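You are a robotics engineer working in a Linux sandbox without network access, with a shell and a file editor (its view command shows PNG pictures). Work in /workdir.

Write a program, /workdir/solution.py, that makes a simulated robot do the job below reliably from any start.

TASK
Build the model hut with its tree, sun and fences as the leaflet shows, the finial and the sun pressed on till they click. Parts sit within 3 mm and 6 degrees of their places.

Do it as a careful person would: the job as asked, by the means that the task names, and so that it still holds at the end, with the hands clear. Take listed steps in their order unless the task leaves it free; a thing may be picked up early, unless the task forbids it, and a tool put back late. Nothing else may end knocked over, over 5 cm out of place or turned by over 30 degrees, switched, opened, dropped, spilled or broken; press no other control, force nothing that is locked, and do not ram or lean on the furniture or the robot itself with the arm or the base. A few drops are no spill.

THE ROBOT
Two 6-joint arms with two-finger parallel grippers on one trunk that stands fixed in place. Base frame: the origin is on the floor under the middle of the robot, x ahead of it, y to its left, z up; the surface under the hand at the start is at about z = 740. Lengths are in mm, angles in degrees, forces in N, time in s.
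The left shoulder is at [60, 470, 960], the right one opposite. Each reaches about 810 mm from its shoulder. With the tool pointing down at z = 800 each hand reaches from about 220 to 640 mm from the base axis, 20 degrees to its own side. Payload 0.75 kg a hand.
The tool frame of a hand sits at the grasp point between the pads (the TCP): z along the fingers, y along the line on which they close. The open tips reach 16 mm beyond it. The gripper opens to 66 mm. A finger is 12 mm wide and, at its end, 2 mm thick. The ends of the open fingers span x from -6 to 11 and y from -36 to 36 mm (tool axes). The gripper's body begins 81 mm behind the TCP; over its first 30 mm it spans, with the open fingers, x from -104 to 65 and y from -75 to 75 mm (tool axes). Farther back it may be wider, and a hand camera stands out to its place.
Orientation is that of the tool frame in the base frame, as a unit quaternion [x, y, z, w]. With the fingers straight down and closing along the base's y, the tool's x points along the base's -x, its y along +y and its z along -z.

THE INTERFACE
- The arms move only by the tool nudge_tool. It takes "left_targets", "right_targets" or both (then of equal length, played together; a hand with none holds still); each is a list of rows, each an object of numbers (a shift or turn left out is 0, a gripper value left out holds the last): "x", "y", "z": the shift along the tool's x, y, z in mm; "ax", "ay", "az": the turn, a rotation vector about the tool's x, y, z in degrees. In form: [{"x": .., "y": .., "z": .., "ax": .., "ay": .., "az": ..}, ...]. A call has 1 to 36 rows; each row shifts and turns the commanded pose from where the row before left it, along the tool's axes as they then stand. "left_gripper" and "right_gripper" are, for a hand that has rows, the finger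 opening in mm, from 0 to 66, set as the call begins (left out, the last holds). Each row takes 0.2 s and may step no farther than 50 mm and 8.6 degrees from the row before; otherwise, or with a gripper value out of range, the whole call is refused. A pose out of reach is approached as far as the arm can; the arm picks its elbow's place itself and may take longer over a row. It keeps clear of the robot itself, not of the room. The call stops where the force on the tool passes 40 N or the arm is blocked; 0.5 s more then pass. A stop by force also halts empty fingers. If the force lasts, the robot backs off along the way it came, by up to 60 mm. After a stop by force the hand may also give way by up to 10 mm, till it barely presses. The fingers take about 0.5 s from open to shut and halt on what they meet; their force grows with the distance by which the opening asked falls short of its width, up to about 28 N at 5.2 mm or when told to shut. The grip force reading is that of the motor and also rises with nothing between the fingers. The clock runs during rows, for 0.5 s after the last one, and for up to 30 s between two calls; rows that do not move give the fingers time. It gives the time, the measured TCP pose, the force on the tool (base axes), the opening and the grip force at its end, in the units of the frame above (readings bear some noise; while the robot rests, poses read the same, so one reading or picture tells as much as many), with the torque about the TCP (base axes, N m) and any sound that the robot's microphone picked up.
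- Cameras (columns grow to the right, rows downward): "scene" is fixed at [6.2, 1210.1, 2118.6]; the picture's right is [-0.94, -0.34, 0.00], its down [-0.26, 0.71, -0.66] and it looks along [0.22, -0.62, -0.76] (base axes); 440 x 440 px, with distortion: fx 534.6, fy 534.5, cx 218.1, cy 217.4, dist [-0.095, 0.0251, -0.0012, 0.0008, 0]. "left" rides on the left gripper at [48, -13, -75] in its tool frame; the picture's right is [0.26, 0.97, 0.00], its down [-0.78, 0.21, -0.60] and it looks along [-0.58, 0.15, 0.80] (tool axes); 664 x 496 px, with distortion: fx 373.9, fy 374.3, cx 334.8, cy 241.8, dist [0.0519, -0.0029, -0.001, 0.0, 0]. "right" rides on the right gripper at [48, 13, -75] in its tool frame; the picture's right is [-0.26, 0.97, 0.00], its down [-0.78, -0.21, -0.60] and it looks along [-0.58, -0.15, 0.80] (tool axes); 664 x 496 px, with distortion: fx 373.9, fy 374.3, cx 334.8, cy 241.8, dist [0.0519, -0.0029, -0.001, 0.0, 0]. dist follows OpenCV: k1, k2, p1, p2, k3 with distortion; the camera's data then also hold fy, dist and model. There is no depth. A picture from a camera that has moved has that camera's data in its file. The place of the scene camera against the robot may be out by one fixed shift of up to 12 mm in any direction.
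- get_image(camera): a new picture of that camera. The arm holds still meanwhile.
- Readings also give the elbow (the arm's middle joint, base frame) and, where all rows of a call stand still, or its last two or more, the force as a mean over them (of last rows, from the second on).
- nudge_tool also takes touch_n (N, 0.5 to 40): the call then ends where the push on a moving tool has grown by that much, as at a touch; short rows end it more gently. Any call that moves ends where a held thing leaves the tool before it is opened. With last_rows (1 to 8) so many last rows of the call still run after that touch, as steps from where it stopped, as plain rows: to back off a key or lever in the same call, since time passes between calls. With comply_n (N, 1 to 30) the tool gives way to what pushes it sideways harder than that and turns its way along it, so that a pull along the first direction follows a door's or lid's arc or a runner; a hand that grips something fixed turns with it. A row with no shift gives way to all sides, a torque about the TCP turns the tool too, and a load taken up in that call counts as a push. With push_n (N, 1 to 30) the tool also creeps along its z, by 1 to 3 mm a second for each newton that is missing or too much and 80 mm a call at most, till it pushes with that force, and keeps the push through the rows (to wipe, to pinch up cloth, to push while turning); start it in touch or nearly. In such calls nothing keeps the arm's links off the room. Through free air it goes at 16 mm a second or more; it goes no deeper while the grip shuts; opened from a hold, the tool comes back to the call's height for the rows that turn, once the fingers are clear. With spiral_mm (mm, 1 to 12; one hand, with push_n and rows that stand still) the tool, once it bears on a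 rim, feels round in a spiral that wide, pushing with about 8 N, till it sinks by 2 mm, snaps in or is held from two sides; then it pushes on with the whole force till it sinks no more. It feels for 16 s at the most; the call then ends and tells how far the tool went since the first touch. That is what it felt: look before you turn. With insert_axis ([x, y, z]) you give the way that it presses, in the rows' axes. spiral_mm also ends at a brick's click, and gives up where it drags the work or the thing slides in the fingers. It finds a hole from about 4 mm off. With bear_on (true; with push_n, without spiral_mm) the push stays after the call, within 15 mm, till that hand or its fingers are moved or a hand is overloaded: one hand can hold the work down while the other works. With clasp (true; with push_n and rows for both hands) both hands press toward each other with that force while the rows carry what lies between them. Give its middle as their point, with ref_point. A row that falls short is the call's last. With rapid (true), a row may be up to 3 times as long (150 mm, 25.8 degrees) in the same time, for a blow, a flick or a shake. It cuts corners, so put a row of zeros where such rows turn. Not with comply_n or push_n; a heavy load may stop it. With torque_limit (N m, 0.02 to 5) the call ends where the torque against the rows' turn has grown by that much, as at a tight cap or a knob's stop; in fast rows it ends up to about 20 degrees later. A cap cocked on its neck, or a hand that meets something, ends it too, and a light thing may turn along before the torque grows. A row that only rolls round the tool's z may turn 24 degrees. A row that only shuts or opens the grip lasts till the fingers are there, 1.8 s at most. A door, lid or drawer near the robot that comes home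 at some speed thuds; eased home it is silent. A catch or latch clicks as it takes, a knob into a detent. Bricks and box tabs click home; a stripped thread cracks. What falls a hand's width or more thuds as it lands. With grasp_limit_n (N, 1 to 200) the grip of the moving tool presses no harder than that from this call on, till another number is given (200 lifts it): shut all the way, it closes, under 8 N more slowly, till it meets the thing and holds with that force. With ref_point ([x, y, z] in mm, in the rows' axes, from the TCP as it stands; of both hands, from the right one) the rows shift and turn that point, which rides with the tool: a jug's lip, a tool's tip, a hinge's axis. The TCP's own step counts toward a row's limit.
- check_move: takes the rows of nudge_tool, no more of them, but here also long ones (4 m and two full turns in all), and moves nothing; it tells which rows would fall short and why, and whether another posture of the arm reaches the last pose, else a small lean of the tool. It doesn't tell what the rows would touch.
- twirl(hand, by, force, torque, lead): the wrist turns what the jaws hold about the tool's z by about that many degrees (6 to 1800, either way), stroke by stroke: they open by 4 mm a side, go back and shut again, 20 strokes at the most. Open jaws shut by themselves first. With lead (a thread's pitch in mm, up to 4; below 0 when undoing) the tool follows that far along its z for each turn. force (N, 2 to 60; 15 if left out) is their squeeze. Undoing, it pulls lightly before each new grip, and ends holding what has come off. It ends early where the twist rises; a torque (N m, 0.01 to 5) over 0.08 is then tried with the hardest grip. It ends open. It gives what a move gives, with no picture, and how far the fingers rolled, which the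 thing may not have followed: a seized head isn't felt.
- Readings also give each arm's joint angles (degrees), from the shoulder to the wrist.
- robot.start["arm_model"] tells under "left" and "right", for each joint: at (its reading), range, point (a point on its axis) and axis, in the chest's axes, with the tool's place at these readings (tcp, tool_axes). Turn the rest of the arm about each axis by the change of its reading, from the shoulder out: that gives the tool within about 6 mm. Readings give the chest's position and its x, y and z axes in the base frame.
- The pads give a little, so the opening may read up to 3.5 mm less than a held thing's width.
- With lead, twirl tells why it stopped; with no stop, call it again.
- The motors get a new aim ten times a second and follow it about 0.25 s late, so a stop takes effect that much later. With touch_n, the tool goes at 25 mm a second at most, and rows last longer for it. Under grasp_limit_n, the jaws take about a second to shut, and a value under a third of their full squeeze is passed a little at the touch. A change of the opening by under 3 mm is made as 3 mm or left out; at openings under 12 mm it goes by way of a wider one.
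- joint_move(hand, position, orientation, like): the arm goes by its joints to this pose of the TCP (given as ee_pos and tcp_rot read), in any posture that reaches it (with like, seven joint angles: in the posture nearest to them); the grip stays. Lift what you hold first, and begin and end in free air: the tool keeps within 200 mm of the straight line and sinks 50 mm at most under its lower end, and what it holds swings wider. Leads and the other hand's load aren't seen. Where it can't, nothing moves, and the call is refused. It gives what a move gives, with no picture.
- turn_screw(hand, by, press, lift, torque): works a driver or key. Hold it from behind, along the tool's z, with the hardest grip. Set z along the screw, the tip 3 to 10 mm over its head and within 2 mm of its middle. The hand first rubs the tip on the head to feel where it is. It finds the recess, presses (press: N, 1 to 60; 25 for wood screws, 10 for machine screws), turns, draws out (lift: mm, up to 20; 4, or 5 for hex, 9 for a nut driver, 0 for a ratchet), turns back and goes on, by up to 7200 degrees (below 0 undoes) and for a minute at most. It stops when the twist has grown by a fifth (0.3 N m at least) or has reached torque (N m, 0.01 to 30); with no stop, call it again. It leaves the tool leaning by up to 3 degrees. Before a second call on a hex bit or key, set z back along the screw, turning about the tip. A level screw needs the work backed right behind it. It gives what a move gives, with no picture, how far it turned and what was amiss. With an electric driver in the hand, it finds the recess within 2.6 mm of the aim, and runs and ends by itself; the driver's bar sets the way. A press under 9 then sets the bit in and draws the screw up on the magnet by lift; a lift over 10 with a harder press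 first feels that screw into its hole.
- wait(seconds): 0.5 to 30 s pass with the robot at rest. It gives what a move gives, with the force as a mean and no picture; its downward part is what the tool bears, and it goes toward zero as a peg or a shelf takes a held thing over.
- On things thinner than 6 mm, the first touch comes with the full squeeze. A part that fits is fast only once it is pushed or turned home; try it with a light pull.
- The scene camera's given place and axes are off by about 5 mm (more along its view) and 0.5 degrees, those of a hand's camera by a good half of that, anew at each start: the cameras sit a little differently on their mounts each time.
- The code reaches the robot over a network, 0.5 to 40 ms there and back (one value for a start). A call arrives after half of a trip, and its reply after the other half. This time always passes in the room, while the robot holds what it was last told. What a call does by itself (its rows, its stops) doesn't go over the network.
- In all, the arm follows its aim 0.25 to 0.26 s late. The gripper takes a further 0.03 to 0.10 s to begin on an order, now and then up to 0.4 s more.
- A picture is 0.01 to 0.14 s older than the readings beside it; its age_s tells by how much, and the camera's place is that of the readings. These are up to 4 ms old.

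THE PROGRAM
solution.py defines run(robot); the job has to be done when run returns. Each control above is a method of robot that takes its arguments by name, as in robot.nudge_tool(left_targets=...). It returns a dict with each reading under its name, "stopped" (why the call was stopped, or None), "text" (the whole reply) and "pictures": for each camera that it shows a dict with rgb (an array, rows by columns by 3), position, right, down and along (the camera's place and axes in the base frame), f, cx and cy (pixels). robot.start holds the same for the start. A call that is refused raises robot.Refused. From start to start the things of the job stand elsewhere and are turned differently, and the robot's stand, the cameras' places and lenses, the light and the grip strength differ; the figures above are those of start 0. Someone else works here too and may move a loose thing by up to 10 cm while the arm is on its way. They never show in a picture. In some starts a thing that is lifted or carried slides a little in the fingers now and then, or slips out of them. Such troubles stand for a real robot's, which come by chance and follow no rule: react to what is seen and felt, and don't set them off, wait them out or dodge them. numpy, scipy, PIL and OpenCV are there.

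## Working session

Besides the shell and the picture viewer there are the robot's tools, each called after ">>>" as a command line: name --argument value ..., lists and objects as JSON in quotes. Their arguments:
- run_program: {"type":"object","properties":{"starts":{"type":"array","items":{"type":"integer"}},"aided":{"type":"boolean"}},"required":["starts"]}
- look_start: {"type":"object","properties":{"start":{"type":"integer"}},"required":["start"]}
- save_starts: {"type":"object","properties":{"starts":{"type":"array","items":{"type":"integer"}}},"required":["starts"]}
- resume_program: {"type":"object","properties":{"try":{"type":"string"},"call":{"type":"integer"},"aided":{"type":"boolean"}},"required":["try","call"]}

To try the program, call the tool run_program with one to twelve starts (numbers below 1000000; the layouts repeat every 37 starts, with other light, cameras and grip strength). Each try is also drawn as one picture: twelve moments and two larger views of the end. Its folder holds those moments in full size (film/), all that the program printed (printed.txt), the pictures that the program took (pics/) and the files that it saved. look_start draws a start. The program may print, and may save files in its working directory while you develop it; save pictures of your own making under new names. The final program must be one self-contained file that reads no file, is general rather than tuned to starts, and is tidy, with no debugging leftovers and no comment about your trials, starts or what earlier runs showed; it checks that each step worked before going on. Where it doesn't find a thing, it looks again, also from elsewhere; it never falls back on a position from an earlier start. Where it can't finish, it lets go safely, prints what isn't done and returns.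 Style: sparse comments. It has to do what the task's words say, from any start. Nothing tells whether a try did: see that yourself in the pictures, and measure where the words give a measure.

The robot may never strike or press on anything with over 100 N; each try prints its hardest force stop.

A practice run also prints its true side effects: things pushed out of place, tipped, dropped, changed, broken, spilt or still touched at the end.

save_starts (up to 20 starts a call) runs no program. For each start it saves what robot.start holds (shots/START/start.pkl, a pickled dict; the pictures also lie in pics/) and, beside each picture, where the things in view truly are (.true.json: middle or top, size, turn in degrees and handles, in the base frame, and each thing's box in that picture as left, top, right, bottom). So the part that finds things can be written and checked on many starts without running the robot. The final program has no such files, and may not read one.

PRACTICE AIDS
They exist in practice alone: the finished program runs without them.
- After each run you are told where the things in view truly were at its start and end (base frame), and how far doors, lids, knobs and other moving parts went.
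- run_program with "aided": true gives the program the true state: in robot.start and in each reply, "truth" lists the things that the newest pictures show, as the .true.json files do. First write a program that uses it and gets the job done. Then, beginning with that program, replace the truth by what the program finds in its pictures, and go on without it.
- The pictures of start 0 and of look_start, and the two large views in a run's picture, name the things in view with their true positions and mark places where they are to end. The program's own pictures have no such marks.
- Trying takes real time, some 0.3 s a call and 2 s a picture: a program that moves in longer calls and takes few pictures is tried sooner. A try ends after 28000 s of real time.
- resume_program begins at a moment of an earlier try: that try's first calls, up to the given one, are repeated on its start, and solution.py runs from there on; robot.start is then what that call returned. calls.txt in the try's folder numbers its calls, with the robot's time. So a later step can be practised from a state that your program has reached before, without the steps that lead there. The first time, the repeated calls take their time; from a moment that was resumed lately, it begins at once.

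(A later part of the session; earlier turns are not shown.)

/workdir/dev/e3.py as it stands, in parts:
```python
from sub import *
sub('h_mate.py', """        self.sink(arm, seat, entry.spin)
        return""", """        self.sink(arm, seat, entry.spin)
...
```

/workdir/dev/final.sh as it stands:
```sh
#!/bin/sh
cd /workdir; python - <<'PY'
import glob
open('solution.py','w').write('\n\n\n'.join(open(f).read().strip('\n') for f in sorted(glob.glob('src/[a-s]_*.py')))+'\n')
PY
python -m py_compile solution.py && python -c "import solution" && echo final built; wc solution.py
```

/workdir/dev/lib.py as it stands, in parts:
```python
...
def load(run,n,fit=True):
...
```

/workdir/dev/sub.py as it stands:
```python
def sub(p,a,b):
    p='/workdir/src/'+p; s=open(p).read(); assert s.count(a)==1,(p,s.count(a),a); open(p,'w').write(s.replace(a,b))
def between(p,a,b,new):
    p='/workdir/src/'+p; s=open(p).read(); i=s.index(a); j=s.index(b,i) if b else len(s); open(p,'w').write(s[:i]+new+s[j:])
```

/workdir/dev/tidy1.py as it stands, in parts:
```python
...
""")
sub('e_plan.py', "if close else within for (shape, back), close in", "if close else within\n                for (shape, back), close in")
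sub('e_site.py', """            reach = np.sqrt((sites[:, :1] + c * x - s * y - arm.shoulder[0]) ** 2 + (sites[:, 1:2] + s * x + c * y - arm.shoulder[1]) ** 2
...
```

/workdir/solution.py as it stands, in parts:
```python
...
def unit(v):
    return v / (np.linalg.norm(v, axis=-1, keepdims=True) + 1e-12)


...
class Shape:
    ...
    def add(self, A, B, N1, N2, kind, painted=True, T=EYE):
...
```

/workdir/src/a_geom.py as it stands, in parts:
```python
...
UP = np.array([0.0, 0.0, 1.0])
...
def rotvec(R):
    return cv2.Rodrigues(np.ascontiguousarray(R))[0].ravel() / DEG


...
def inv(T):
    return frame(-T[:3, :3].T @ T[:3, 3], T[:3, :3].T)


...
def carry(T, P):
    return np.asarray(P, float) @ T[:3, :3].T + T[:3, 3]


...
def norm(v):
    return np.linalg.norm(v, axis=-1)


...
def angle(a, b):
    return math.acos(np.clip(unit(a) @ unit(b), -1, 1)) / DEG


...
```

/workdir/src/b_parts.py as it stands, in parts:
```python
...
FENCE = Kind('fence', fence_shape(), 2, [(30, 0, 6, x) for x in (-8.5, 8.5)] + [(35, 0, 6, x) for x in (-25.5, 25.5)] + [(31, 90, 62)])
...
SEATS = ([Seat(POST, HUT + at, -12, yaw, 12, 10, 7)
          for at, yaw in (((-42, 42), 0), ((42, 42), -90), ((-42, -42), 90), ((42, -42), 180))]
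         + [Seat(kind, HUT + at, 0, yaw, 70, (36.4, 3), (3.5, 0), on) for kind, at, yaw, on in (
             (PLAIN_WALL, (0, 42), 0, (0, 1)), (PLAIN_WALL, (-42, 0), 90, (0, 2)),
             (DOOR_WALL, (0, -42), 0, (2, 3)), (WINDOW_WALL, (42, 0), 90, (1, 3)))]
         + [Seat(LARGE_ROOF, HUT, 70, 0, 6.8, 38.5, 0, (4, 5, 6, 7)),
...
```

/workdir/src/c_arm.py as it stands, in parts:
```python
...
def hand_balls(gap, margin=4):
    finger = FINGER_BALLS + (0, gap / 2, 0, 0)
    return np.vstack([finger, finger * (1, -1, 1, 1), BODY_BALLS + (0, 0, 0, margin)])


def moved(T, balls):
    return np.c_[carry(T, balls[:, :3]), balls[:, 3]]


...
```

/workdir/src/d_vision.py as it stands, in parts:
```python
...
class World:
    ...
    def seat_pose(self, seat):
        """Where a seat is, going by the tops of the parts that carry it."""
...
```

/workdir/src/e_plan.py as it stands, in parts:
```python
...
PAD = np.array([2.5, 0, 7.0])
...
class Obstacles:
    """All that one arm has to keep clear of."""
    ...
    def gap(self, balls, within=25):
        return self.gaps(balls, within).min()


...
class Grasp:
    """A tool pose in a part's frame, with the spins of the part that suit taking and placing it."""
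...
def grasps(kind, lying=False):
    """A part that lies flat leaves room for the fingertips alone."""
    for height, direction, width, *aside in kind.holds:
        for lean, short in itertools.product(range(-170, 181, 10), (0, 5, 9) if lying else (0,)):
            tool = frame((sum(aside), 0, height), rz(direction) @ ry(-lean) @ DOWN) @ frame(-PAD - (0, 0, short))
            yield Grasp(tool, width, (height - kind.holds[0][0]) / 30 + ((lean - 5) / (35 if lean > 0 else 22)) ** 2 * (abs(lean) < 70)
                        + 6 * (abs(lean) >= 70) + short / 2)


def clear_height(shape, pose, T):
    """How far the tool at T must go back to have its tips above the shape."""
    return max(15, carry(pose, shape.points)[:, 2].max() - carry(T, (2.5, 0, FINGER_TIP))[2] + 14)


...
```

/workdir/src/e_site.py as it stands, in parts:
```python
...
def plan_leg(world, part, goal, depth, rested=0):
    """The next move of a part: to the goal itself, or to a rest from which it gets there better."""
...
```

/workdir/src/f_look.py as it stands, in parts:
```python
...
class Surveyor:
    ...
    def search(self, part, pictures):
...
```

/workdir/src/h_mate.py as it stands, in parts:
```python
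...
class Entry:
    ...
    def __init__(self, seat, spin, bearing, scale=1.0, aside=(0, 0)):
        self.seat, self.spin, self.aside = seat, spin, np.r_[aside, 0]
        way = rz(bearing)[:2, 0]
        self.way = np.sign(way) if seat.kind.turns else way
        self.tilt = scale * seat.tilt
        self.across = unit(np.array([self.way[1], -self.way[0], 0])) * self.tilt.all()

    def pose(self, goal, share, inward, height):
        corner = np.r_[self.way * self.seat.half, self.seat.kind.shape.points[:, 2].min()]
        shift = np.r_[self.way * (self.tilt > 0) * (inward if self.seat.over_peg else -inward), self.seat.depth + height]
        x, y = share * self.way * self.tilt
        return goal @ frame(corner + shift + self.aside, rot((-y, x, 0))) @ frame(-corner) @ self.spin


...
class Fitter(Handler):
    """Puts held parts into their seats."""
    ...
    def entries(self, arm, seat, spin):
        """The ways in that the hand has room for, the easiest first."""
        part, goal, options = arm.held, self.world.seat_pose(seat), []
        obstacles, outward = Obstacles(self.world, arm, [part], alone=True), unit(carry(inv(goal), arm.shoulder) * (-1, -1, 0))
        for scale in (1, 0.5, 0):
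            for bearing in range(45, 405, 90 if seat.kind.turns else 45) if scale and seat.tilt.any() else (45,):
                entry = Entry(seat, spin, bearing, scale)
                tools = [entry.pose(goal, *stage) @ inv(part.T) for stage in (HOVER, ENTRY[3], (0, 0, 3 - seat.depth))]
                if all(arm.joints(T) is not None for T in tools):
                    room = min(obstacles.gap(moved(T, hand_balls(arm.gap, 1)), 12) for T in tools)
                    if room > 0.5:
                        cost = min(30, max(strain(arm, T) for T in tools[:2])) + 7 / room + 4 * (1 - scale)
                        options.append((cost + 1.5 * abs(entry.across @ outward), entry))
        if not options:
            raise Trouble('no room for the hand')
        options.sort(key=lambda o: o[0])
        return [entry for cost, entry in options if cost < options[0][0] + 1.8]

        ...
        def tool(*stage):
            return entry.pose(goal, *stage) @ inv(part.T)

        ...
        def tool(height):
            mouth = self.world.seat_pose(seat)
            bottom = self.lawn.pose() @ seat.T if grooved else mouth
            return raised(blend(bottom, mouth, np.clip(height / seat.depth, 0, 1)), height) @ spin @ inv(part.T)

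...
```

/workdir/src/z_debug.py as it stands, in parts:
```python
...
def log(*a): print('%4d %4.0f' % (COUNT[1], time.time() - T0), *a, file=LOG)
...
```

```bash
cd /workdir; cat > dev/a_tmp.py <<'EOF'
from lib import *
import re,collections
base=grasps
def mk(k):
    def g(kind,lying=False):
        for gr in base(kind,lying):
            gr.cost+=k*(carry(gr.tool,PAD)[0]/25.5)**2*(kind is FENCE)*(not lying)
            yield gr
    return g
n=0
for f in sorted(glob.glob('/workdir/runs/05[12]_*/log.txt')):
    d=os.path.dirname(f)
    for l in open(f):
        m=re.search(r'TAKE fence.*?(\[.*?\]).* pic (\d+)',l)
        if m:
            try: w,p=load(os.path.basename(d),int(m[2])-1,False)
            except Exception as e: print(e); continue
            at=np.array(re.search(r'from \[(.*?)\]',l)[1].split(),float)
            part=min((b for b in w.bodies if b.kind is FENCE),key=lambda b:norm(b.pose()[:3,3]-at))
            seat=next((s for s in SEATS if s.kind is FENCE and s not in w.filled),None)
            if seat is None: continue
            out=[]
            for k in (0,1.3,2.5):
                globals()['grasps']=mk(k)
                g=plan_leg(w,part,w.seat_pose(seat),seat.depth,0)
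                if g is None: out.append('None'); continue
                T=g.goal@g.end@g.tool
                room=Obstacles(w,g.arm,[part],alone=True).gap(moved(T,hand_balls(g.open_end)),20)
                out.append('%s x%5.1f w%2d lean%4.0f c%.1f room %4.1f z%d'%(g.arm.side[0],carry(g.tool,PAD)[0],g.width,angle(-g.tool[:3,2],UP),g.cost,room,g.goal[2,3]))
            print(d[-12:],m[1],' | '.join(out),flush=True)
EOF
cd dev; timeout 550 python a_tmp.py
```

```text
051_start110 [ 0.  0. 31.] l x  0.0 w62 lean  10 c4.0 room  5.2 z756 | l x  0.0 w62 lean  10 c4.0 room  5.2 z756 | l x  0.0 w62 lean  10 c4.0 room  5.2 z756
051_start110 [-25.5   0.   35. ] l x  0.0 w62 lean  10 c4.2 room  2.0 z756 | l x  0.0 w62 lean  10 c4.2 room  2.0 z756 | l x  0.0 w62 lean  10 c4.2 room  2.0 z756
051_start118 [25.5  0.  35. ] l x 25.5 w 6 lean   0 c1.7 room  6.2 z756 | l x 25.5 w 6 lean   0 c1.7 room  6.2 z756 | l x 25.5 w 6 lean   0 c1.7 room  6.2 z756
051_start118 [-25.5   0.   35. ] l x 25.5 w 6 lean   0 c1.7 room  6.3 z756 | l x 25.5 w 6 lean   0 c1.7 room  6.3 z756 | l x 25.5 w 6 lean   0 c1.7 room  6.3 z756
051_start119 [-8.5  0.  30. ] l x -8.5 w 6 lean  10 c1.6 room  3.6 z756 | l x -8.5 w 6 lean  10 c1.6 room  3.6 z756 | l x -8.5 w 6 lean  10 c1.6 room  3.6 z756
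051_start119 [-25.5   0.   35. ] l x -8.5 w 6 lean  10 c1.7 room  3.6 z756 | l x -8.5 w 6 lean  10 c1.7 room  3.6 z756 | l x -8.5 w 6 lean  10 c1.7 room  3.6 z756
051_start119 [-25.5   0.   35. ] r x-25.5 w 6 lean  30 c2.5 room 13.9 z756 | r x-25.5 w 6 lean  30 c2.5 room 13.9 z756 | r x-25.5 w 6 lean  30 c2.5 room 13.9 z756
051_start120 [25.5  0.  35. ] l x 25.5 w 6 lean   0 c1.7 room  5.0 z756 | l x 25.5 w 6 lean   0 c1.7 room  5.0 z756 | l x 25.5 w 6 lean   0 c1.7 room  5.0 z756
051_start120 [-8.5  0.  30. ] l x 25.5 w 6 lean   0 c1.8 room  5.0 z756 | l x 25.5 w 6 lean   0 c1.8 room  5.0 z756 | l x 25.5 w 6 lean   0 c1.8 room  5.0 z756
051_start121 [25.5  0.  35. ] l x 25.5 w 6 lean   0 c1.5 room  5.1 z756 | l x 25.5 w 6 lean   0 c1.5 room  5.1 z756 | l x 25.5 w 6 lean   0 c1.5 room  5.1 z756
051_start121 [-25.5   0.   35. ] l x 25.5 w 6 lean   0 c1.5 room  5.0 z756 | l x 25.5 w 6 lean   0 c1.5 room  5.0 z756 | l x 25.5 w 6 lean   0 c1.5 room  5.0 z756
051_start122 [-25.5   0.   35. ] l x-25.5 w 6 lean   0 c1.8 room  5.7 z756 | l x-25.5 w 6 lean   0 c1.8 room  5.7 z756 | l x-25.5 w 6 lean   0 c1.8 room  5.7 z756
051_start122 [-8.5  0.  30. ] l x-25.5 w 6 lean   0 c1.9 room  5.8 z756 | l x-25.5 w 6 lean   0 c1.9 room  5.8 z756 | l x-25.5 w 6 lean   0 c1.9 room  5.8 z756
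051_start123 [25.5  0.  35. ] l x 25.5 w 6 lean   0 c2.4 room  5.7 z756 | l x 25.5 w 6 lean   0 c2.4 room  5.7 z756 | l x 25.5 w 6 lean   0 c2.4 room  5.7 z756
051_start123 [-8.5  0.  30. ] l x 25.5 w 6 lean   0 c2.5 room  5.7 z756 | l x 25.5 w 6 lean   0 c2.5 room  5.7 z756 | l x 25.5 w 6 lean   0 c2.5 room  5.7 z756
051_start124 [25.5  0.  35. ] l x 25.5 w 6 lean   0 c1.7 room  6.0 z756 | l x 25.5 w 6 lean   0 c1.7 room  6.0 z756 | l x 25.5 w 6 lean   0 c1.7 room  6.0 z756
051_start124 [-8.5  0.  30. ] l x 25.5 w 6 lean   0 c1.7 room  6.0 z756 | l x 25.5 w 6 lean   0 c1.7 room  6.0 z756 | l x 25.5 w 6 lean   0 c1.7 room  6.0 z756
051_start125 [-8.5  0.  30. ] l x -8.5 w 6 lean  10 c2.2 room  6.5 z740 | l x -8.5 w 6 lean  10 c2.2 room  6.5 z740 | l x -8.5 w 6 lean  10 c2.2 room  6.5 z740
051_start125 [ 0.  0. 31.] r x  0.0 w62 lean  10 c4.3 room  5.0 z756 | r x  0.0 w62 lean  10 c4.3 room  5.0 z756 | r x  0.0 w62 lean  10 c4.3 room  5.0 z756
051_start125 [-8.5  0.  30. ] l x -8.5 w 6 lean  10 c2.3 room  6.4 z740 | l x -8.5 w 6 lean  10 c2.3 room  6.4 z740 | l x -8.5 w 6 lean  10 c2.3 room  6.4 z740
051_start126 [-8.5  0.  30. ] l x -8.5 w 6 lean  10 c1.7 room  4.4 z756 | l x -8.5 w 6 lean  10 c1.7 room  4.4 z756 | l x -8.5 w 6 lean  10 c1.7 room  4.4 z756
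051_start126 [25.5  0.  35. ] l x -8.5 w 6 lean  10 c1.7 room  4.4 z756 | l x -8.5 w 6 lean  10 c1.7 room  4.4 z756 | l x -8.5 w 6 lean  10 c1.7 room  4.4 z756
051_start126 [-25.5   0.   35. ] r x-25.5 w 6 lean  30 c2.6 room 13.9 z756 | r x-25.5 w 6 lean  30 c2.6 room 13.9 z756 | r x-25.5 w 6 lean  30 c2.6 room 13.9 z756
051_start127 [-8.5  0.  30. ] l x -8.5 w 6 lean  10 c1.6 room  3.9 z756 | l x -8.5 w 6 lean  10 c1.6 room  3.9 z756 | l x -8.5 w 6 lean  10 c1.6 room  3.9 z756
051_start127 [25.5  0.  35. ] l x -8.5 w 6 lean  10 c1.6 room  3.9 z756 | l x -8.5 w 6 lean  10 c1.6 room  3.9 z756 | l x -8.5 w 6 lean  10 c1.6 room  3.9 z756
051_start128 [25.5  0.  35. ] l x 25.5 w 6 lean   0 c1.5 room  5.5 z756 | l x 25.5 w 6 lean   0 c1.5 room  5.5 z756 | l x 25.5 w 6 lean   0 c1.5 room  5.5 z756
051_start128 [-8.5  0.  30. ] l x 25.5 w 6 lean   0 c1.5 room  5.5 z756 | l x 25.5 w 6 lean   0 c1.5 room  5.5 z756 | l x 25.5 w 6 lean   0 c1.5 room  5.5 z756
052_start129 [-25.5   0.   35. ] l x-25.5 w 6 lean   0 c1.6 room  5.5 z756 | l x-25.5 w 6 lean   0 c1.6 room  5.5 z756 | l x-25.5 w 6 lean   0 c1.6 room  5.5 z756
052_start129 [25.5  0.  35. ] l x-25.5 w 6 lean   0 c1.6 room  5.5 z756 | l x-25.5 w 6 lean   0 c1.6 room  5.5 z756 | l x-25.5 w 6 lean   0 c1.6 room  5.5 z756
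052_start130 [-8.5  0.  30. ] l x -8.5 w 6 lean  20 c3.1 room  4.1 z740 | l x -8.5 w 6 lean  20 c3.1 room  4.1 z740 | l x -8.5 w 6 lean  20 c3.1 room  4.1 z740
052_start130 [ 0.  0. 31.] r x  0.0 w62 lean  10 c3.7 room  5.7 z756 | r x  0.0 w62 lean  10 c3.7 room  5.7 z756 | r x  0.0 w62 lean  10 c3.7 room  5.7 z756
052_start130 [-8.5  0.  30. ] l x -8.5 w 6 lean  20 c3.2 room  4.9 z740 | l x -8.5 w 6 lean  20 c3.2 room  4.9 z740 | l x -8.5 w 6 lean  20 c3.2 room  4.9 z740
052_start131 [25.5  0.  35. ] l x 25.5 w 6 lean   0 c1.6 room  5.2 z756 | l x 25.5 w 6 lean   0 c1.6 room  5.2 z756 | l x 25.5 w 6 lean   0 c1.6 room  5.2 z756
052_start131 [-25.5   0.   35. ] l x-25.5 w 6 lean   0 c1.7 room  6.0 z756 | l x-25.5 w 6 lean   0 c1.7 room  6.0 z756 | l x-25.5 w 6 lean   0 c1.7 room  6.0 z756
052_start131 [-8.5  0.  30. ] l x 25.5 w 6 lean   0 c1.6 room  5.2 z756 | l x 25.5 w 6 lean   0 c1.6 room  5.2 z756 | l x 25.5 w 6 lean   0 c1.6 room  5.2 z756
052_start132 [-25.5   0.   35. ] l x-25.5 w 6 lean  20 c2.7 room 16.0 z758 | l x-25.5 w 6 lean  20 c2.7 room 16.0 z758 | l x-25.5 w 6 lean  20 c2.7 room 16.0 z758
052_start132 [ 0.  0. 31.] r x  0.0 w62 lean  20 c4.4 room 10.0 z756 | r x  0.0 w62 lean  20 c4.4 room 10.0 z756 | r x  0.0 w62 lean  20 c4.4 room 10.0 z756
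052_start132 [-8.5  0.  30. ] l x  0.0 w62 lean  10 c4.2 room  3.8 z766 | l x  0.0 w62 lean  10 c4.2 room  3.8 z766 | l x  0.0 w62 lean  10 c4.2 room  3.8 z766
052_start133 [25.5  0.  35. ] l x 25.5 w 6 lean   0 c1.5 room  5.6 z756 | l x 25.5 w 6 lean   0 c1.5 room  5.6 z756 | l x 25.5 w 6 lean   0 c1.5 room  5.6 z756
052_start133 [-8.5  0.  30. ] l x 25.5 w 6 lean   0 c1.6 room  5.6 z756 | l x 25.5 w 6 lean   0 c1.6 room  5.6 z756 | l x 25.5 w 6 lean   0 c1.6 room  5.6 z756
052_start134 [25.5  0.  35. ] l x 25.5 w 6 lean   0 c1.7 room  6.6 z756 | l x 25.5 w 6 lean   0 c1.7 room  6.6 z756 | l x 25.5 w 6 lean   0 c1.7 room  6.6 z756
052_start134 [-8.5  0.  30. ] l x 25.5 w 6 lean   0 c1.7 room  6.7 z756 | l x 25.5 w 6 lean   0 c1.7 room  6.7 z756 | l x 25.5 w 6 lean   0 c1.7 room  6.7 z756
052_start135 [25.5  0.  35. ] l x 25.5 w 6 lean   0 c1.6 room  5.4 z756 | l x 25.5 w 6 lean   0 c1.6 room  5.4 z756 | l x 25.5 w 6 lean   0 c1.6 room  5.4 z756
052_start135 [-8.5  0.  30. ] l x 25.5 w 6 lean   0 c1.6 room  5.4 z756 | l x 25.5 w 6 lean   0 c1.6 room  5.4 z756 | l x 25.5 w 6 lean   0 c1.6 room  5.4 z756
052_start136 [-8.5  0.  30. ] l x -8.5 w 6 lean  10 c1.5 room  4.1 z756 | l x -8.5 w 6 lean  10 c1.5 room  4.1 z756 | l x -8.5 w 6 lean  10 c1.5 room  4.1 z756
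052_start136 [25.5  0.  35. ] l x -8.5 w 6 lean  10 c1.5 room  4.1 z756 | l x -8.5 w 6 lean  10 c1.5 room  4.1 z756 | l x -8.5 w 6 lean  10 c1.5 room  4.1 z756
052_start136 [25.5  0.  35. ] l x 25.5 w 6 lean   0 c1.5 room  6.0 z756 | l x 25.5 w 6 lean   0 c1.5 room  6.0 z756 | l x 25.5 w 6 lean   0 c1.5 room  6.0 z756
052_start137 [25.5  0.  35. ] l x 25.5 w 6 lean   0 c1.6 room  5.1 z756 | l x 25.5 w 6 lean   0 c1.6 room  5.1 z756 | l x 25.5 w 6 lean   0 c1.6 room  5.1 z756
052_start137 [-8.5  0.  30. ] l x 25.5 w 6 lean   0 c1.5 room  5.1 z756 | l x 25.5 w 6 lean   0 c1.5 room  5.1 z756 | l x 25.5 w 6 lean   0 c1.5 room  5.1 z756
052_start138 [25.5  0.  35. ] l x 25.5 w 6 lean   0 c1.6 room  5.4 z756 | l x 25.5 w 6 lean   0 c1.6 room  5.4 z756 | l x 25.5 w 6 lean   0 c1.6 room  5.4 z756
052_start138 [-8.5  0.  30. ] l x 25.5 w 6 lean   0 c1.6 room  5.4 z756 | l x 25.5 w 6 lean   0 c1.6 room  5.4 z756 | l x 25.5 w 6 lean   0 c1.6 room  5.4 z756
052_start139 [25.5  0.  35. ] l x 25.5 w 6 lean   0 c1.5 room  6.6 z756 | l x 25.5 w 6 lean   0 c1.5 room  6.6 z756 | l x 25.5 w 6 lean   0 c1.5 room  6.6 z756
052_start139 [25.5  0.  35. ] l x 25.5 w 6 lean   0 c1.5 room  6.6 z756 | l x 25.5 w 6 lean   0 c1.5 room  6.6 z756 | l x 25.5 w 6 lean   0 c1.5 room  6.6 z756
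052_start139 [-25.5   0.   35. ] l x 25.5 w 6 lean   0 c1.5 room  6.6 z756 | l x 25.5 w 6 lean   0 c1.5 room  6.6 z756 | l x 25.5 w 6 lean   0 c1.5 room  6.6 z756
052_start140 [-8.5  0.  30. ] l x -8.5 w 6 lean  10 c1.5 room  5.1 z756 | l x -8.5 w 6 lean  10 c1.5 room  5.1 z756 | l x -8.5 w 6 lean  10 c1.5 room  5.1 z756
052_start140 [-8.5  0.  30. ] l x -8.5 w 6 lean  10 c1.5 room  5.1 z756 | l x -8.5 w 6 lean  10 c1.5 room  5.1 z756 | l x -8.5 w 6 lean  10 c1.5 room  5.1 z756
```

```bash
cd /workdir; python - <<'EOF'
s=open('dev/a_tmp.py').read()
s=s.replace("import re,collections","import re,collections,lib").replace("globals()['grasps']=mk(k)","lib.grasps=mk(k)")
s=s.replace("            if seat is None: continue","""            to=np.array(re.search(r' to \\[(.*?)\\]',l)[1].split(),float)
            seat=min(SEATS[-2:],key=lambda s:norm(w.seat_pose(s)[:3,3]-to))
            if norm(w.seat_pose(seat)[:3,3]-to)>5: continue
            if seat is SEATS[-1] and SEATS[-2] not in w.filled: pass""")
s=s.replace("for k in (0,1.3,2.5)","for k in (0,0.7,1.3)")
open('dev/a_tmp.py','w').write(s)
EOF
cd dev; timeout 550 python a_tmp.py
```

```text
051_start110 [ 0.  0. 31.] l x  0.0 w62 lean  10 c4.0 room  5.2 z756 | l x  0.0 w62 lean  10 c4.0 room  5.2 z756 | l x  0.0 w62 lean  10 c4.0 room  5.2 z756
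051_start110 [-25.5   0.   35. ] l x-25.5 w 6 lean   0 c1.6 room  5.5 z756 | l x -8.5 w 6 lean  10 c1.9 room  4.1 z756 | l x -8.5 w 6 lean  10 c1.9 room  4.1 z756
051_start118 [25.5  0.  35. ] l x 25.5 w 6 lean   0 c1.7 room  6.2 z756 | l x 25.5 w 6 lean   0 c2.4 room  6.2 z756 | l x -8.5 w 6 lean  10 c3.1 room  4.5 z756
051_start118 [-25.5   0.   35. ] l x-25.5 w 6 lean   0 c1.6 room  5.5 z756 | l x -8.5 w 6 lean  10 c1.8 room  4.0 z756 | l x -8.5 w 6 lean  10 c1.9 room  4.0 z756
051_start119 [-8.5  0.  30. ] l x -8.5 w 6 lean  10 c1.6 room  3.6 z756 | l x -8.5 w 6 lean  10 c1.7 room  3.6 z756 | l x -8.5 w 6 lean  10 c1.8 room  3.6 z756
051_start119 [-25.5   0.   35. ] r x-25.5 w 6 lean  30 c2.5 room 13.9 z756 | r x-25.5 w 6 lean  30 c3.2 room 13.9 z756 | r x-25.5 w 6 lean  30 c3.8 room 13.9 z756
051_start120 [25.5  0.  35. ] l x 25.5 w 6 lean   0 c1.7 room  5.0 z756 | l x  8.5 w 6 lean  10 c2.3 room  3.4 z756 | l x  8.5 w 6 lean  10 c2.4 room  3.4 z756
051_start120 [-8.5  0.  30. ] l x -8.5 w 6 lean  10 c2.1 room  4.2 z756 | l x -8.5 w 6 lean  10 c2.2 room  4.2 z756 | l x -8.5 w 6 lean  10 c2.3 room  4.2 z756
051_start121 [25.5  0.  35. ] l x 25.5 w 6 lean   0 c1.5 room  5.1 z756 | l x  8.5 w 6 lean  10 c1.9 room  5.5 z756 | l x  8.5 w 6 lean  10 c2.0 room  5.5 z756
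051_start121 [-25.5   0.   35. ] l x-25.5 w 6 lean   0 c1.6 room  5.7 z756 | l x -8.5 w 6 lean  10 c1.8 room  3.9 z756 | l x -8.5 w 6 lean  10 c1.9 room  3.9 z756
051_start122 [-25.5   0.   35. ] l x-25.5 w 6 lean   0 c1.8 room  5.7 z756 | l x-25.5 w 6 lean   0 c2.5 room  5.7 z756 | l x -8.5 w 6 lean  10 c2.8 room  4.3 z756
051_start122 [-8.5  0.  30. ] l x -8.5 w 6 lean  10 c1.6 room  5.3 z756 | l x -8.5 w 6 lean  10 c1.6 room  5.3 z756 | l x -8.5 w 6 lean  10 c1.7 room  5.3 z756
051_start123 [25.5  0.  35. ] l x 25.5 w 6 lean   0 c2.4 room  5.7 z756 | l x 25.5 w 6 lean   0 c3.1 room  5.7 z756 | l x 25.5 w 6 lean   0 c3.7 room  5.7 z756
051_start123 [-8.5  0.  30. ] l x -8.5 w 6 lean  10 c1.6 room  4.8 z756 | l x -8.5 w 6 lean  10 c1.6 room  4.8 z756 | l x -8.5 w 6 lean  10 c1.7 room  4.8 z756
051_start124 [25.5  0.  35. ] l x 25.5 w 6 lean   0 c1.7 room  6.0 z756 | l x -8.5 w 6 lean  20 c1.8 room  9.0 z756 | l x -8.5 w 6 lean  20 c1.9 room  9.0 z756
051_start124 [-8.5  0.  30. ] l x -8.5 w 6 lean  10 c1.6 room  5.2 z756 | l x -8.5 w 6 lean  10 c1.7 room  5.2 z756 | l x -8.5 w 6 lean  10 c1.8 room  5.2 z756
051_start125 [ 0.  0. 31.] r x  0.0 w62 lean  10 c4.3 room  5.0 z756 | r x  0.0 w62 lean  10 c4.3 room  5.0 z756 | r x  0.0 w62 lean  10 c4.3 room  5.0 z756
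051_start125 [-8.5  0.  30. ] l x -8.5 w 6 lean  10 c1.6 room  3.5 z756 | l x -8.5 w 6 lean  10 c1.7 room  3.5 z756 | l x -8.5 w 6 lean  10 c1.8 room  3.5 z756
051_start126 [-8.5  0.  30. ] l x -8.5 w 6 lean  10 c1.7 room  4.4 z756 | l x -8.5 w 6 lean  10 c1.8 room  4.4 z756 | l x -8.5 w 6 lean  10 c1.8 room  4.4 z756
051_start126 [-25.5   0.   35. ] r x-25.5 w 6 lean  30 c2.6 room 13.9 z756 | r x -8.5 w 6 lean  40 c3.3 room  9.1 z756 | r x -8.5 w 6 lean  40 c3.4 room  9.1 z756
051_start127 [-8.5  0.  30. ] l x -8.5 w 6 lean  10 c1.6 room  3.9 z756 | l x -8.5 w 6 lean  10 c1.7 room  3.9 z756 | l x -8.5 w 6 lean  10 c1.8 room  3.9 z756
051_start127 [25.5  0.  35. ] l x 25.5 w 6 lean   0 c1.5 room  5.6 z756 | l x -8.5 w 6 lean  10 c2.0 room  4.7 z756 | l x -8.5 w 6 lean  10 c2.1 room  4.7 z756
051_start128 [25.5  0.  35. ] l x 25.5 w 6 lean   0 c1.5 room  5.5 z756 | l x  8.5 w 6 lean  10 c1.8 room  5.7 z756 | l x  8.5 w 6 lean  10 c1.9 room  5.7 z756
051_start128 [-8.5  0.  30. ] l x -8.5 w 6 lean  10 c1.6 room  4.2 z756 | l x -8.5 w 6 lean  10 c1.6 room  4.2 z756 | l x -8.5 w 6 lean  10 c1.7 room  4.2 z756
052_start129 [-25.5   0.   35. ] l x-25.5 w 6 lean   0 c1.6 room  5.5 z756 | l x -8.5 w 6 lean  10 c1.8 room  3.8 z756 | l x -8.5 w 6 lean  10 c1.9 room  3.8 z756
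052_start129 [25.5  0.  35. ] l x 25.5 w 6 lean   0 c1.6 room  5.4 z756 | l x -8.5 w 6 lean  10 c1.8 room  5.1 z756 | l x -8.5 w 6 lean  10 c1.9 room  5.1 z756
052_start130 [ 0.  0. 31.] r x  0.0 w62 lean  10 c3.7 room  5.7 z756 | r x  0.0 w62 lean  10 c3.7 room  5.7 z756 | r x  0.0 w62 lean  10 c3.7 room  5.7 z756
052_start130 [-8.5  0.  30. ] l x -8.5 w 6 lean  10 c1.8 room  4.3 z756 | l x -8.5 w 6 lean  10 c1.9 room  4.3 z756 | l x -8.5 w 6 lean  10 c1.9 room  4.3 z756
052_start131 [25.5  0.  35. ] l x 25.5 w 6 lean   0 c1.6 room  5.2 z756 | l x -8.5 w 6 lean  10 c2.4 room  4.6 z756 | l x -8.5 w 6 lean  10 c2.4 room  4.6 z756
052_start131 [-25.5   0.   35. ] l x-25.5 w 6 lean   0 c1.7 room  6.0 z756 | l x -8.5 w 6 lean  10 c2.3 room  4.6 z756 | l x -8.5 w 6 lean  10 c2.3 room  4.6 z756
052_start131 [-8.5  0.  30. ] l x -8.5 w 6 lean  10 c1.7 room  3.6 z756 | l x -8.5 w 6 lean  10 c1.7 room  3.6 z756 | l x -8.5 w 6 lean  10 c1.8 room  3.6 z756
052_start132 [ 0.  0. 31.] r x  0.0 w62 lean  20 c4.4 room 10.0 z756 | r x  0.0 w62 lean  20 c4.4 room 10.0 z756 | r x  0.0 w62 lean  20 c4.4 room 10.0 z756
052_start132 [-8.5  0.  30. ] l x -8.5 w 6 lean  10 c1.5 room  4.8 z756 | l x -8.5 w 6 lean  10 c1.6 room  4.8 z756 | l x -8.5 w 6 lean  10 c1.6 room  4.8 z756
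052_start133 [25.5  0.  35. ] l x 25.5 w 6 lean   0 c1.5 room  5.6 z756 | l x -8.5 w 6 lean  20 c1.9 room  9.0 z756 | l x -8.5 w 6 lean  20 c2.0 room  9.0 z756
052_start133 [-8.5  0.  30. ] l x -8.5 w 6 lean  10 c1.7 room  4.7 z756 | l x -8.5 w 6 lean  10 c1.8 room  4.7 z756 | l x -8.5 w 6 lean  10 c1.8 room  4.7 z756
052_start134 [25.5  0.  35. ] l x 25.5 w 6 lean   0 c1.7 room  6.6 z756 | l x  8.5 w 6 lean  10 c2.0 room  6.5 z756 | l x  8.5 w 6 lean  10 c2.1 room  6.5 z756
052_start134 [-8.5  0.  30. ] l x -8.5 w 6 lean  10 c1.8 room  4.1 z756 | l x -8.5 w 6 lean  10 c1.8 room  4.1 z756 | l x -8.5 w 6 lean  10 c1.9 room  4.1 z756
052_start135 [25.5  0.  35. ] l x 25.5 w 6 lean   0 c1.6 room  5.4 z756 | l x -8.5 w 6 lean  10 c1.9 room  3.6 z756 | l x -8.5 w 6 lean  10 c2.0 room  3.6 z756
052_start135 [-8.5  0.  30. ] l x -8.5 w 6 lean  10 c1.6 room  4.6 z756 | l x -8.5 w 6 lean  10 c1.7 room  4.6 z756 | l x -8.5 w 6 lean  10 c1.8 room  4.6 z756
052_start136 [-8.5  0.  30. ] l x -8.5 w 6 lean  10 c1.5 room  4.1 z756 | l x -8.5 w 6 lean  10 c1.6 room  4.1 z756 | l x -8.5 w 6 lean  10 c1.6 room  4.1 z756
052_start136 [25.5  0.  35. ] l x 25.5 w 6 lean   0 c1.6 room  5.9 z756 | l x 25.5 w 6 lean   0 c2.3 room  5.9 z756 | l x 25.5 w 6 lean   0 c2.9 room  5.9 z756
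052_start136 [25.5  0.  35. ] l x 25.5 w 6 lean   0 c1.5 room  6.0 z756 | l x 25.5 w 6 lean   0 c2.2 room  6.0 z756 | l x -8.5 w 6 lean  10 c2.8 room  4.6 z756
052_start137 [25.5  0.  35. ] l x 25.5 w 6 lean   0 c1.6 room  5.1 z756 | l x  8.5 w 6 lean  10 c2.1 room  4.8 z756 | l x  8.5 w 6 lean  10 c2.1 room  4.8 z756
052_start137 [-8.5  0.  30. ] l x -8.5 w 6 lean  10 c1.6 room  4.1 z756 | l x -8.5 w 6 lean  10 c1.7 room  4.1 z756 | l x -8.5 w 6 lean  10 c1.8 room  4.1 z756
052_start138 [25.5  0.  35. ] l x 25.5 w 6 lean   0 c1.6 room  5.4 z756 | l x -8.5 w 6 lean  10 c2.2 room  4.6 z756 | l x -8.5 w 6 lean  10 c2.3 room  4.6 z756
052_start138 [-8.5  0.  30. ] l x -8.5 w 6 lean  10 c1.7 room  4.3 z756 | l x -8.5 w 6 lean  10 c1.8 room  4.3 z756 | l x -8.5 w 6 lean  10 c1.8 room  4.3 z756
052_start139 [25.5  0.  35. ] l x 25.5 w 6 lean   0 c1.5 room  6.6 z756 | l x  8.5 w 6 lean  10 c1.8 room  6.3 z756 | l x  8.5 w 6 lean  10 c1.9 room  6.3 z756
052_start139 [25.5  0.  35. ] l x 25.5 w 6 lean   0 c1.5 room  6.6 z756 | l x  8.5 w 6 lean  10 c1.9 room  6.3 z756 | l x  8.5 w 6 lean  10 c1.9 room  6.3 z756
052_start139 [-25.5   0.   35. ] l x-25.5 w 6 lean   0 c1.6 room  5.9 z756 | l x -8.5 w 6 lean  10 c1.9 room  3.8 z756 | l x -8.5 w 6 lean  10 c1.9 room  3.8 z756
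052_start140 [-8.5  0.  30. ] l x -8.5 w 6 lean  10 c1.5 room  5.1 z756 | l x -8.5 w 6 lean  10 c1.5 room  5.1 z756 | l x -8.5 w 6 lean  10 c1.6 room  5.1 z756
052_start140 [-8.5  0.  30. ] l x -8.5 w 6 lean  10 c1.7 room  3.9 z756 | l x -8.5 w 6 lean  10 c1.8 room  3.9 z756 | l x -8.5 w 6 lean  10 c1.8 room  3.9 z756
```

```bash
cd /workdir; cat > dev/e_tmp.py <<'EOF'
from sub import *
between('e_plan.py',"            yield Grasp(tool, width, (height","def clear_height","""            slant = 6 if abs(lean) >= 70 else ((lean - 5) / (35 if lean > 0 else 22)) ** 2
            yield Grasp(tool, width, (height - kind.holds[0][0]) / 30 + (sum(aside) / 25) ** 2 + slant + short / 2)


""")
sub('h_mate.py',"""        self.across = unit(np.array([self.way[1], -self.way[0], 0])) * self.tilt.all()
""","""        self.leading = np.r_[self.way * (self.tilt > 0), 0]
        self.across = unit(np.array([self.way[1], -self.way[0], 0])) * self.tilt.all()
""")
sub('h_mate.py',"""        shift = np.r_[self.way * (self.tilt > 0) * (inward if self.seat.over_peg else -inward), self.seat.depth + height]
""","""        shift = self.leading * (inward if self.seat.over_peg else -inward) + (self.seat.depth + height) * UP
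""")
sub('h_mate.py',"cost + 1.5 * abs(entry.across @ outward), entry","cost + 1.5 * abs(entry.across @ outward) + 0.6 * entry.leading @ outward, entry")
EOF
cat dev/sub.py; cd dev; python e_tmp.py; cd ..; diff -r src src_bak_052; dev/final.sh; awk 'length>135{print FILENAME": "FNR": "length}' solution.py
```

```text
def sub(p,a,b):
    p='/workdir/src/'+p; s=open(p).read(); assert s.count(a)==1,(p,s.count(a),a); open(p,'w').write(s.replace(a,b))
def between(p,a,b,new):
    p='/workdir/src/'+p; s=open(p).read(); i=s.index(a); j=s.index(b,i) if b else len(s); open(p,'w').write(s[:i]+new+s[j:])
diff -r src/e_plan.py src_bak_052/e_plan.py
145,146c145,146
<             slant = 6 if abs(lean) >= 70 else ((lean - 5) / (35 if lean > 0 else 22)) ** 2
<             yield Grasp(tool, width, (height - kind.holds[0][0]) / 30 + (sum(aside) / 25) ** 2 + slant + short / 2)
---
>             yield Grasp(tool, width, (height - kind.holds[0][0]) / 30 + ((lean - 5) / (35 if lean > 0 else 22)) ** 2 * (abs(lean) < 70)
>                         + 6 * (abs(lean) >= 70) + short / 2)
diff -r src/h_mate.py src_bak_052/h_mate.py
19d18
<         self.leading = np.r_[self.way * (self.tilt > 0), 0]
24c23
<         shift = self.leading * (inward if self.seat.over_peg else -inward) + (self.seat.depth + height) * UP
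---
>         shift = np.r_[self.way * (self.tilt > 0) * (inward if self.seat.over_peg else -inward), self.seat.depth + height]
59c58
<                         options.append((cost + 1.5 * abs(entry.across @ outward) + 0.6 * entry.leading @ outward, entry))
---
>                         options.append((cost + 1.5 * abs(entry.across @ outward), entry))
final built
  2497  15760 124410 solution.py
```

```bash
cd /workdir; cat > /tmp/unused.py <<'EOF'
import ast,re,collections
src=open('/workdir/solution.py').read(); t=ast.parse(src)
words=collections.Counter(re.findall(r'[A-Za-z_]\w*',src))
names=set()
for n in ast.walk(t):
    if isinstance(n,(ast.FunctionDef,ast.ClassDef)): names.add(n.name)
    if isinstance(n,ast.Name) and isinstance(n.ctx,ast.Store): names.add(n.id)
    if isinstance(n,ast.Attribute) and isinstance(n.ctx,ast.Store): names.add(n.attr)
    if isinstance(n,ast.alias): names.add((n.asname or n.name).split('.')[0])
print('once:',[n for n in names if words[n]<2])
for f in ast.walk(t):
    if isinstance(f,ast.FunctionDef):
        st={n.id for n in ast.walk(f) if isinstance(n,ast.Name) and isinstance(n.ctx,ast.Store)}|{a.arg for a in f.args.args}
        ld={n.id for n in ast.walk(f) if isinstance(n,ast.Name) and isinstance(n.ctx,ast.Load)}
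        u=st-ld-{'_','self'}
        if u: print(f.name,u)
loads={n.attr for n in ast.walk(t) if isinstance(n,ast.Attribute) and isinstance(n.ctx,ast.Load)}
print('attrs',{n.attr for n in ast.walk(t) if isinstance(n,ast.Attribute) and isinstance(n.ctx,ast.Store)}-loads)
EOF
python /tmp/unused.py; grep -n "#" solution.py | cut -c1-170; grep -n "print\|open(\|pickle\|truth" solution.py; head -30 solution.py
```

```text
once: []
attrs {'opening'}
22:# ---------------------------------------------------------------- geometry
238:# ---------------------------------------------------------------- the kit
336:# Where the kit's trays keep each part: kind, tray, place on the tray, yaw.
359:# In the order of the leaflet's steps.
375:# ---------------------------------------------------------------- arms
382:# Friction lets a joint rest anywhere in a band round its command; the shoulder's band widens and sinks with its load.
652:# ---------------------------------------------------------------- pictures
654:# Hue from and to, saturation from and to, brightness from and to (the table being 1).
670:# Shade and the lawn's glow shift the colour of a part.
727:            if colour == 'cream':  # It differs from the trays only by being paler than what is round it.
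866:# ---------------------------------------------------------------- the world
1153:# ---------------------------------------------------------------- finding loose parts
1332:# ---------------------------------------------------------------- planning
1543:# ---------------------------------------------------------------- where to build
1629:# ---------------------------------------------------------------- passing parts on
1703:# ---------------------------------------------------------------- looking
1708:# Where each camera aims across the table, from how far, and with what tilt and roll.
1887:        for _ in range(1 + (part.kind is SUN)):  # Glare can hide its flat face until its outline is known.
1926:# ---------------------------------------------------------------- handling
2072:        # One finger goes in first and is drawn against its socket's wall, which brings the other over its own.
2103:# ---------------------------------------------------------------- putting parts in
2105:# The way in: share of the tilt, the leading corner's distance from the seat's wall, and its height over the mouth.
2197:        # Pressed on the rim, the soft arm drifts outward; the part of that which lies across the way in is steered against.
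2204:        if part.kind is FENCE and self.height(part, seat) < 3:  # With one end on the rim it turns in the fingers unfelt.
2245:        for attempt in range(3 if part.kind is SUN else 8):  # The sun can roll in the fingers unseen.
2399:# ---------------------------------------------------------------- the job
2473:                print('The %s hand stays where it is: %s.' % (arm.side, trouble))
2484:        print('Not done: %s.' % '; '.join(faults) if faults else 'The model is built.')
2494:            print('Looking again: %s.' % trouble)
"""Builds the model hut. Lengths in mm, angles in degrees, poses as 4 x 4 matrices."""
import contextlib
import itertools
import math

import cv2
import numpy as np
from scipy.spatial import ConvexHull, cKDTree
from scipy.spatial.transform import Rotation

DEG = math.pi / 180
EYE = np.eye(4)
UP = np.array([0.0, 0.0, 1.0])
DOWN = np.diag([-1.0, 1.0, -1.0])
TABLE = 740.0


class Trouble(Exception):
    pass


# ---------------------------------------------------------------- geometry

def rot(v):
    return cv2.Rodrigues(np.asarray(v, float) * DEG)[0]


def rotvec(R):
    return cv2.Rodrigues(np.ascontiguousarray(R))[0].ravel() / DEG
```

```bash
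cd /workdir; cat > dev/a_tmp.py <<'EOF'
from lib import *
import re
n=0
for f in sorted(glob.glob('/workdir/runs/052_*/log.txt'))[:4]:
    d=os.path.dirname(f); seen=set()
    for l in open(f):
        m=re.search(r'CHECKPOINT seat(\d+) call (\d+)',l)
        if m: k=int(m[1])
        m=re.search(r'TAKE .* (left|right) cost.* pic (\d+)',l)
        if m and k in (0,2,4,5,6,7,12,13,17,18):
            for j in (3,2):
                try: w,p=load(os.path.basename(d),int(m[2])+j,False)
                except Exception as e: continue
                arm=w.arms[m[1]=='right']
                if arm.held is None or arm.held.kind is not SEATS[k].kind: continue
                F=Fitter.__new__(Fitter); F.world=w; F.arms=w.arms
                seat=SEATS[k]; goal=w.seat_pose(seat)
                spin=min(seat.kind.spins,key=lambda s:norm(rotvec((goal@s)[:3,:3].T@arm.held.pose()[:3,:3])))
                out=unit(carry(inv(goal),arm.shoulder)*(-1,-1,0))
                try: print(d[-3:],k,seat.kind.name,[(round(float(e.leading@out),2),float(e.tilt.max())) for e in F.entries(arm,seat,spin)])
                except Trouble as e: print(d[-3:],k,e)
                break
EOF
cd dev; timeout 550 python a_tmp.py
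```

```text
129 0 post [(-1.39, 7.0)]
129 2 post [(-1.41, 7.0)]
129 4 plain wall [(-0.53, 3.5), (-0.53, 3.5), (0.53, 3.5), (0.53, 3.5)]
129 5 plain wall [(-0.79, 3.5), (-0.79, 3.5), (0.79, 3.5), (0.79, 3.5)]
129 6 door wall [(-0.6, 3.5), (-0.6, 3.5), (0.6, 3.5), (0.6, 3.5)]
129 7 window wall [(-0.86, 3.5), (-0.86, 3.5), (0.86, 3.5), (0.86, 3.5)]
129 12 pole [(-0.77, 10.0), (-0.1, 10.0), (-1.0, 5.0), (0.1, 10.0)]
129 13 trunk [(-0.99, 9.0), (-0.78, 9.0), (-0.62, 9.0)]
129 17 fence [(-1.39, 12.0), (-0.24, 12.0), (-1.39, 6.0)]
129 18 fence [(-1.41, 12.0)]
130 0 post [(-1.41, 7.0), (1.41, 7.0)]
130 2 post [(-1.4, 7.0)]
130 4 plain wall [(-0.74, 3.5), (-0.74, 3.5), (0.74, 3.5), (0.74, 3.5)]
130 5 plain wall [(-0.76, 3.5), (-0.76, 3.5), (0.76, 3.5), (0.76, 3.5)]
130 6 door wall [(-0.66, 3.5), (-0.66, 3.5), (0.66, 3.5), (0.66, 3.5)]
130 7 window wall [(-0.68, 3.5), (-0.68, 3.5), (0.68, 3.5), (0.68, 3.5)]
130 12 pole [(-0.99, 10.0), (-0.78, 10.0), (-0.63, 10.0), (0.99, 10.0), (0.78, 10.0), (-0.11, 10.0), (-0.99, 5.0), (0.11, 10.0), (0.63, 10.0)]
130 13 no room for the hand
130 13 trunk [(-0.99, 9.0), (-0.59, 9.0)]
130 17 no room for the hand
130 17 fence [(-1.41, 12.0)]
130 18 fence [(-1.38, 12.0), (-1.38, 6.0)]
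131 0 post [(-1.35, 7.0), (-0.41, 7.0)]
131 2 post [(-1.38, 7.0), (-0.31, 7.0)]
131 4 plain wall [(-0.52, 3.5), (-0.52, 3.5)]
131 5 plain wall [(-0.86, 3.5), (-0.86, 3.5), (0.86, 3.5), (0.86, 3.5)]
131 6 door wall [(-0.59, 3.5), (-0.59, 3.5), (0.59, 3.5), (0.59, 3.5)]
131 7 window wall [(-0.8, 3.5), (-0.8, 3.5), (0.8, 3.5), (0.8, 3.5)]
131 12 pole [(-0.93, 10.0), (-0.92, 10.0), (0.93, 10.0), (-0.37, 10.0), (0.92, 10.0), (0.39, 10.0)]
131 13 trunk [(-0.99, 9.0), (-0.8, 9.0), (-0.6, 9.0)]
131 17 fence [(-1.41, 12.0)]
131 17 fence [(-1.41, 12.0)]
131 18 fence [(-1.39, 12.0), (-0.26, 12.0), (-1.39, 6.0)]
132 0 post [(-1.39, 7.0), (1.39, 7.0)]
132 2 post [(-1.36, 7.0), (-0.39, 7.0), (1.36, 7.0)]
132 4 plain wall [(-0.62, 3.5), (-0.62, 3.5), (0.62, 3.5), (0.62, 3.5)]
132 5 plain wall [(-0.85, 3.5), (-0.85, 3.5), (0.85, 3.5), (0.85, 3.5)]
132 6 door wall [(-0.55, 3.5), (-0.55, 3.5), (0.55, 3.5), (0.55, 3.5)]
132 7 window wall [(-0.77, 3.5), (-0.77, 3.5), (0.77, 3.5), (0.77, 3.5)]
132 12 pole [(-0.96, 10.0), (-0.88, 10.0), (-0.47, 10.0), (-0.3, 10.0), (0.88, 10.0), (0.3, 10.0)]
132 13 no room for the hand
132 13 trunk [(-1.0, 9.0), (-0.68, 9.0), (0.04, 9.0), (-1.0, 4.5), (0.68, 9.0), (0.73, 9.0)]
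132 17 no room for the hand
132 17 fence [(-1.41, 12.0)]
132 18 fence [(-1.33, 12.0), (-1.33, 6.0)]
```

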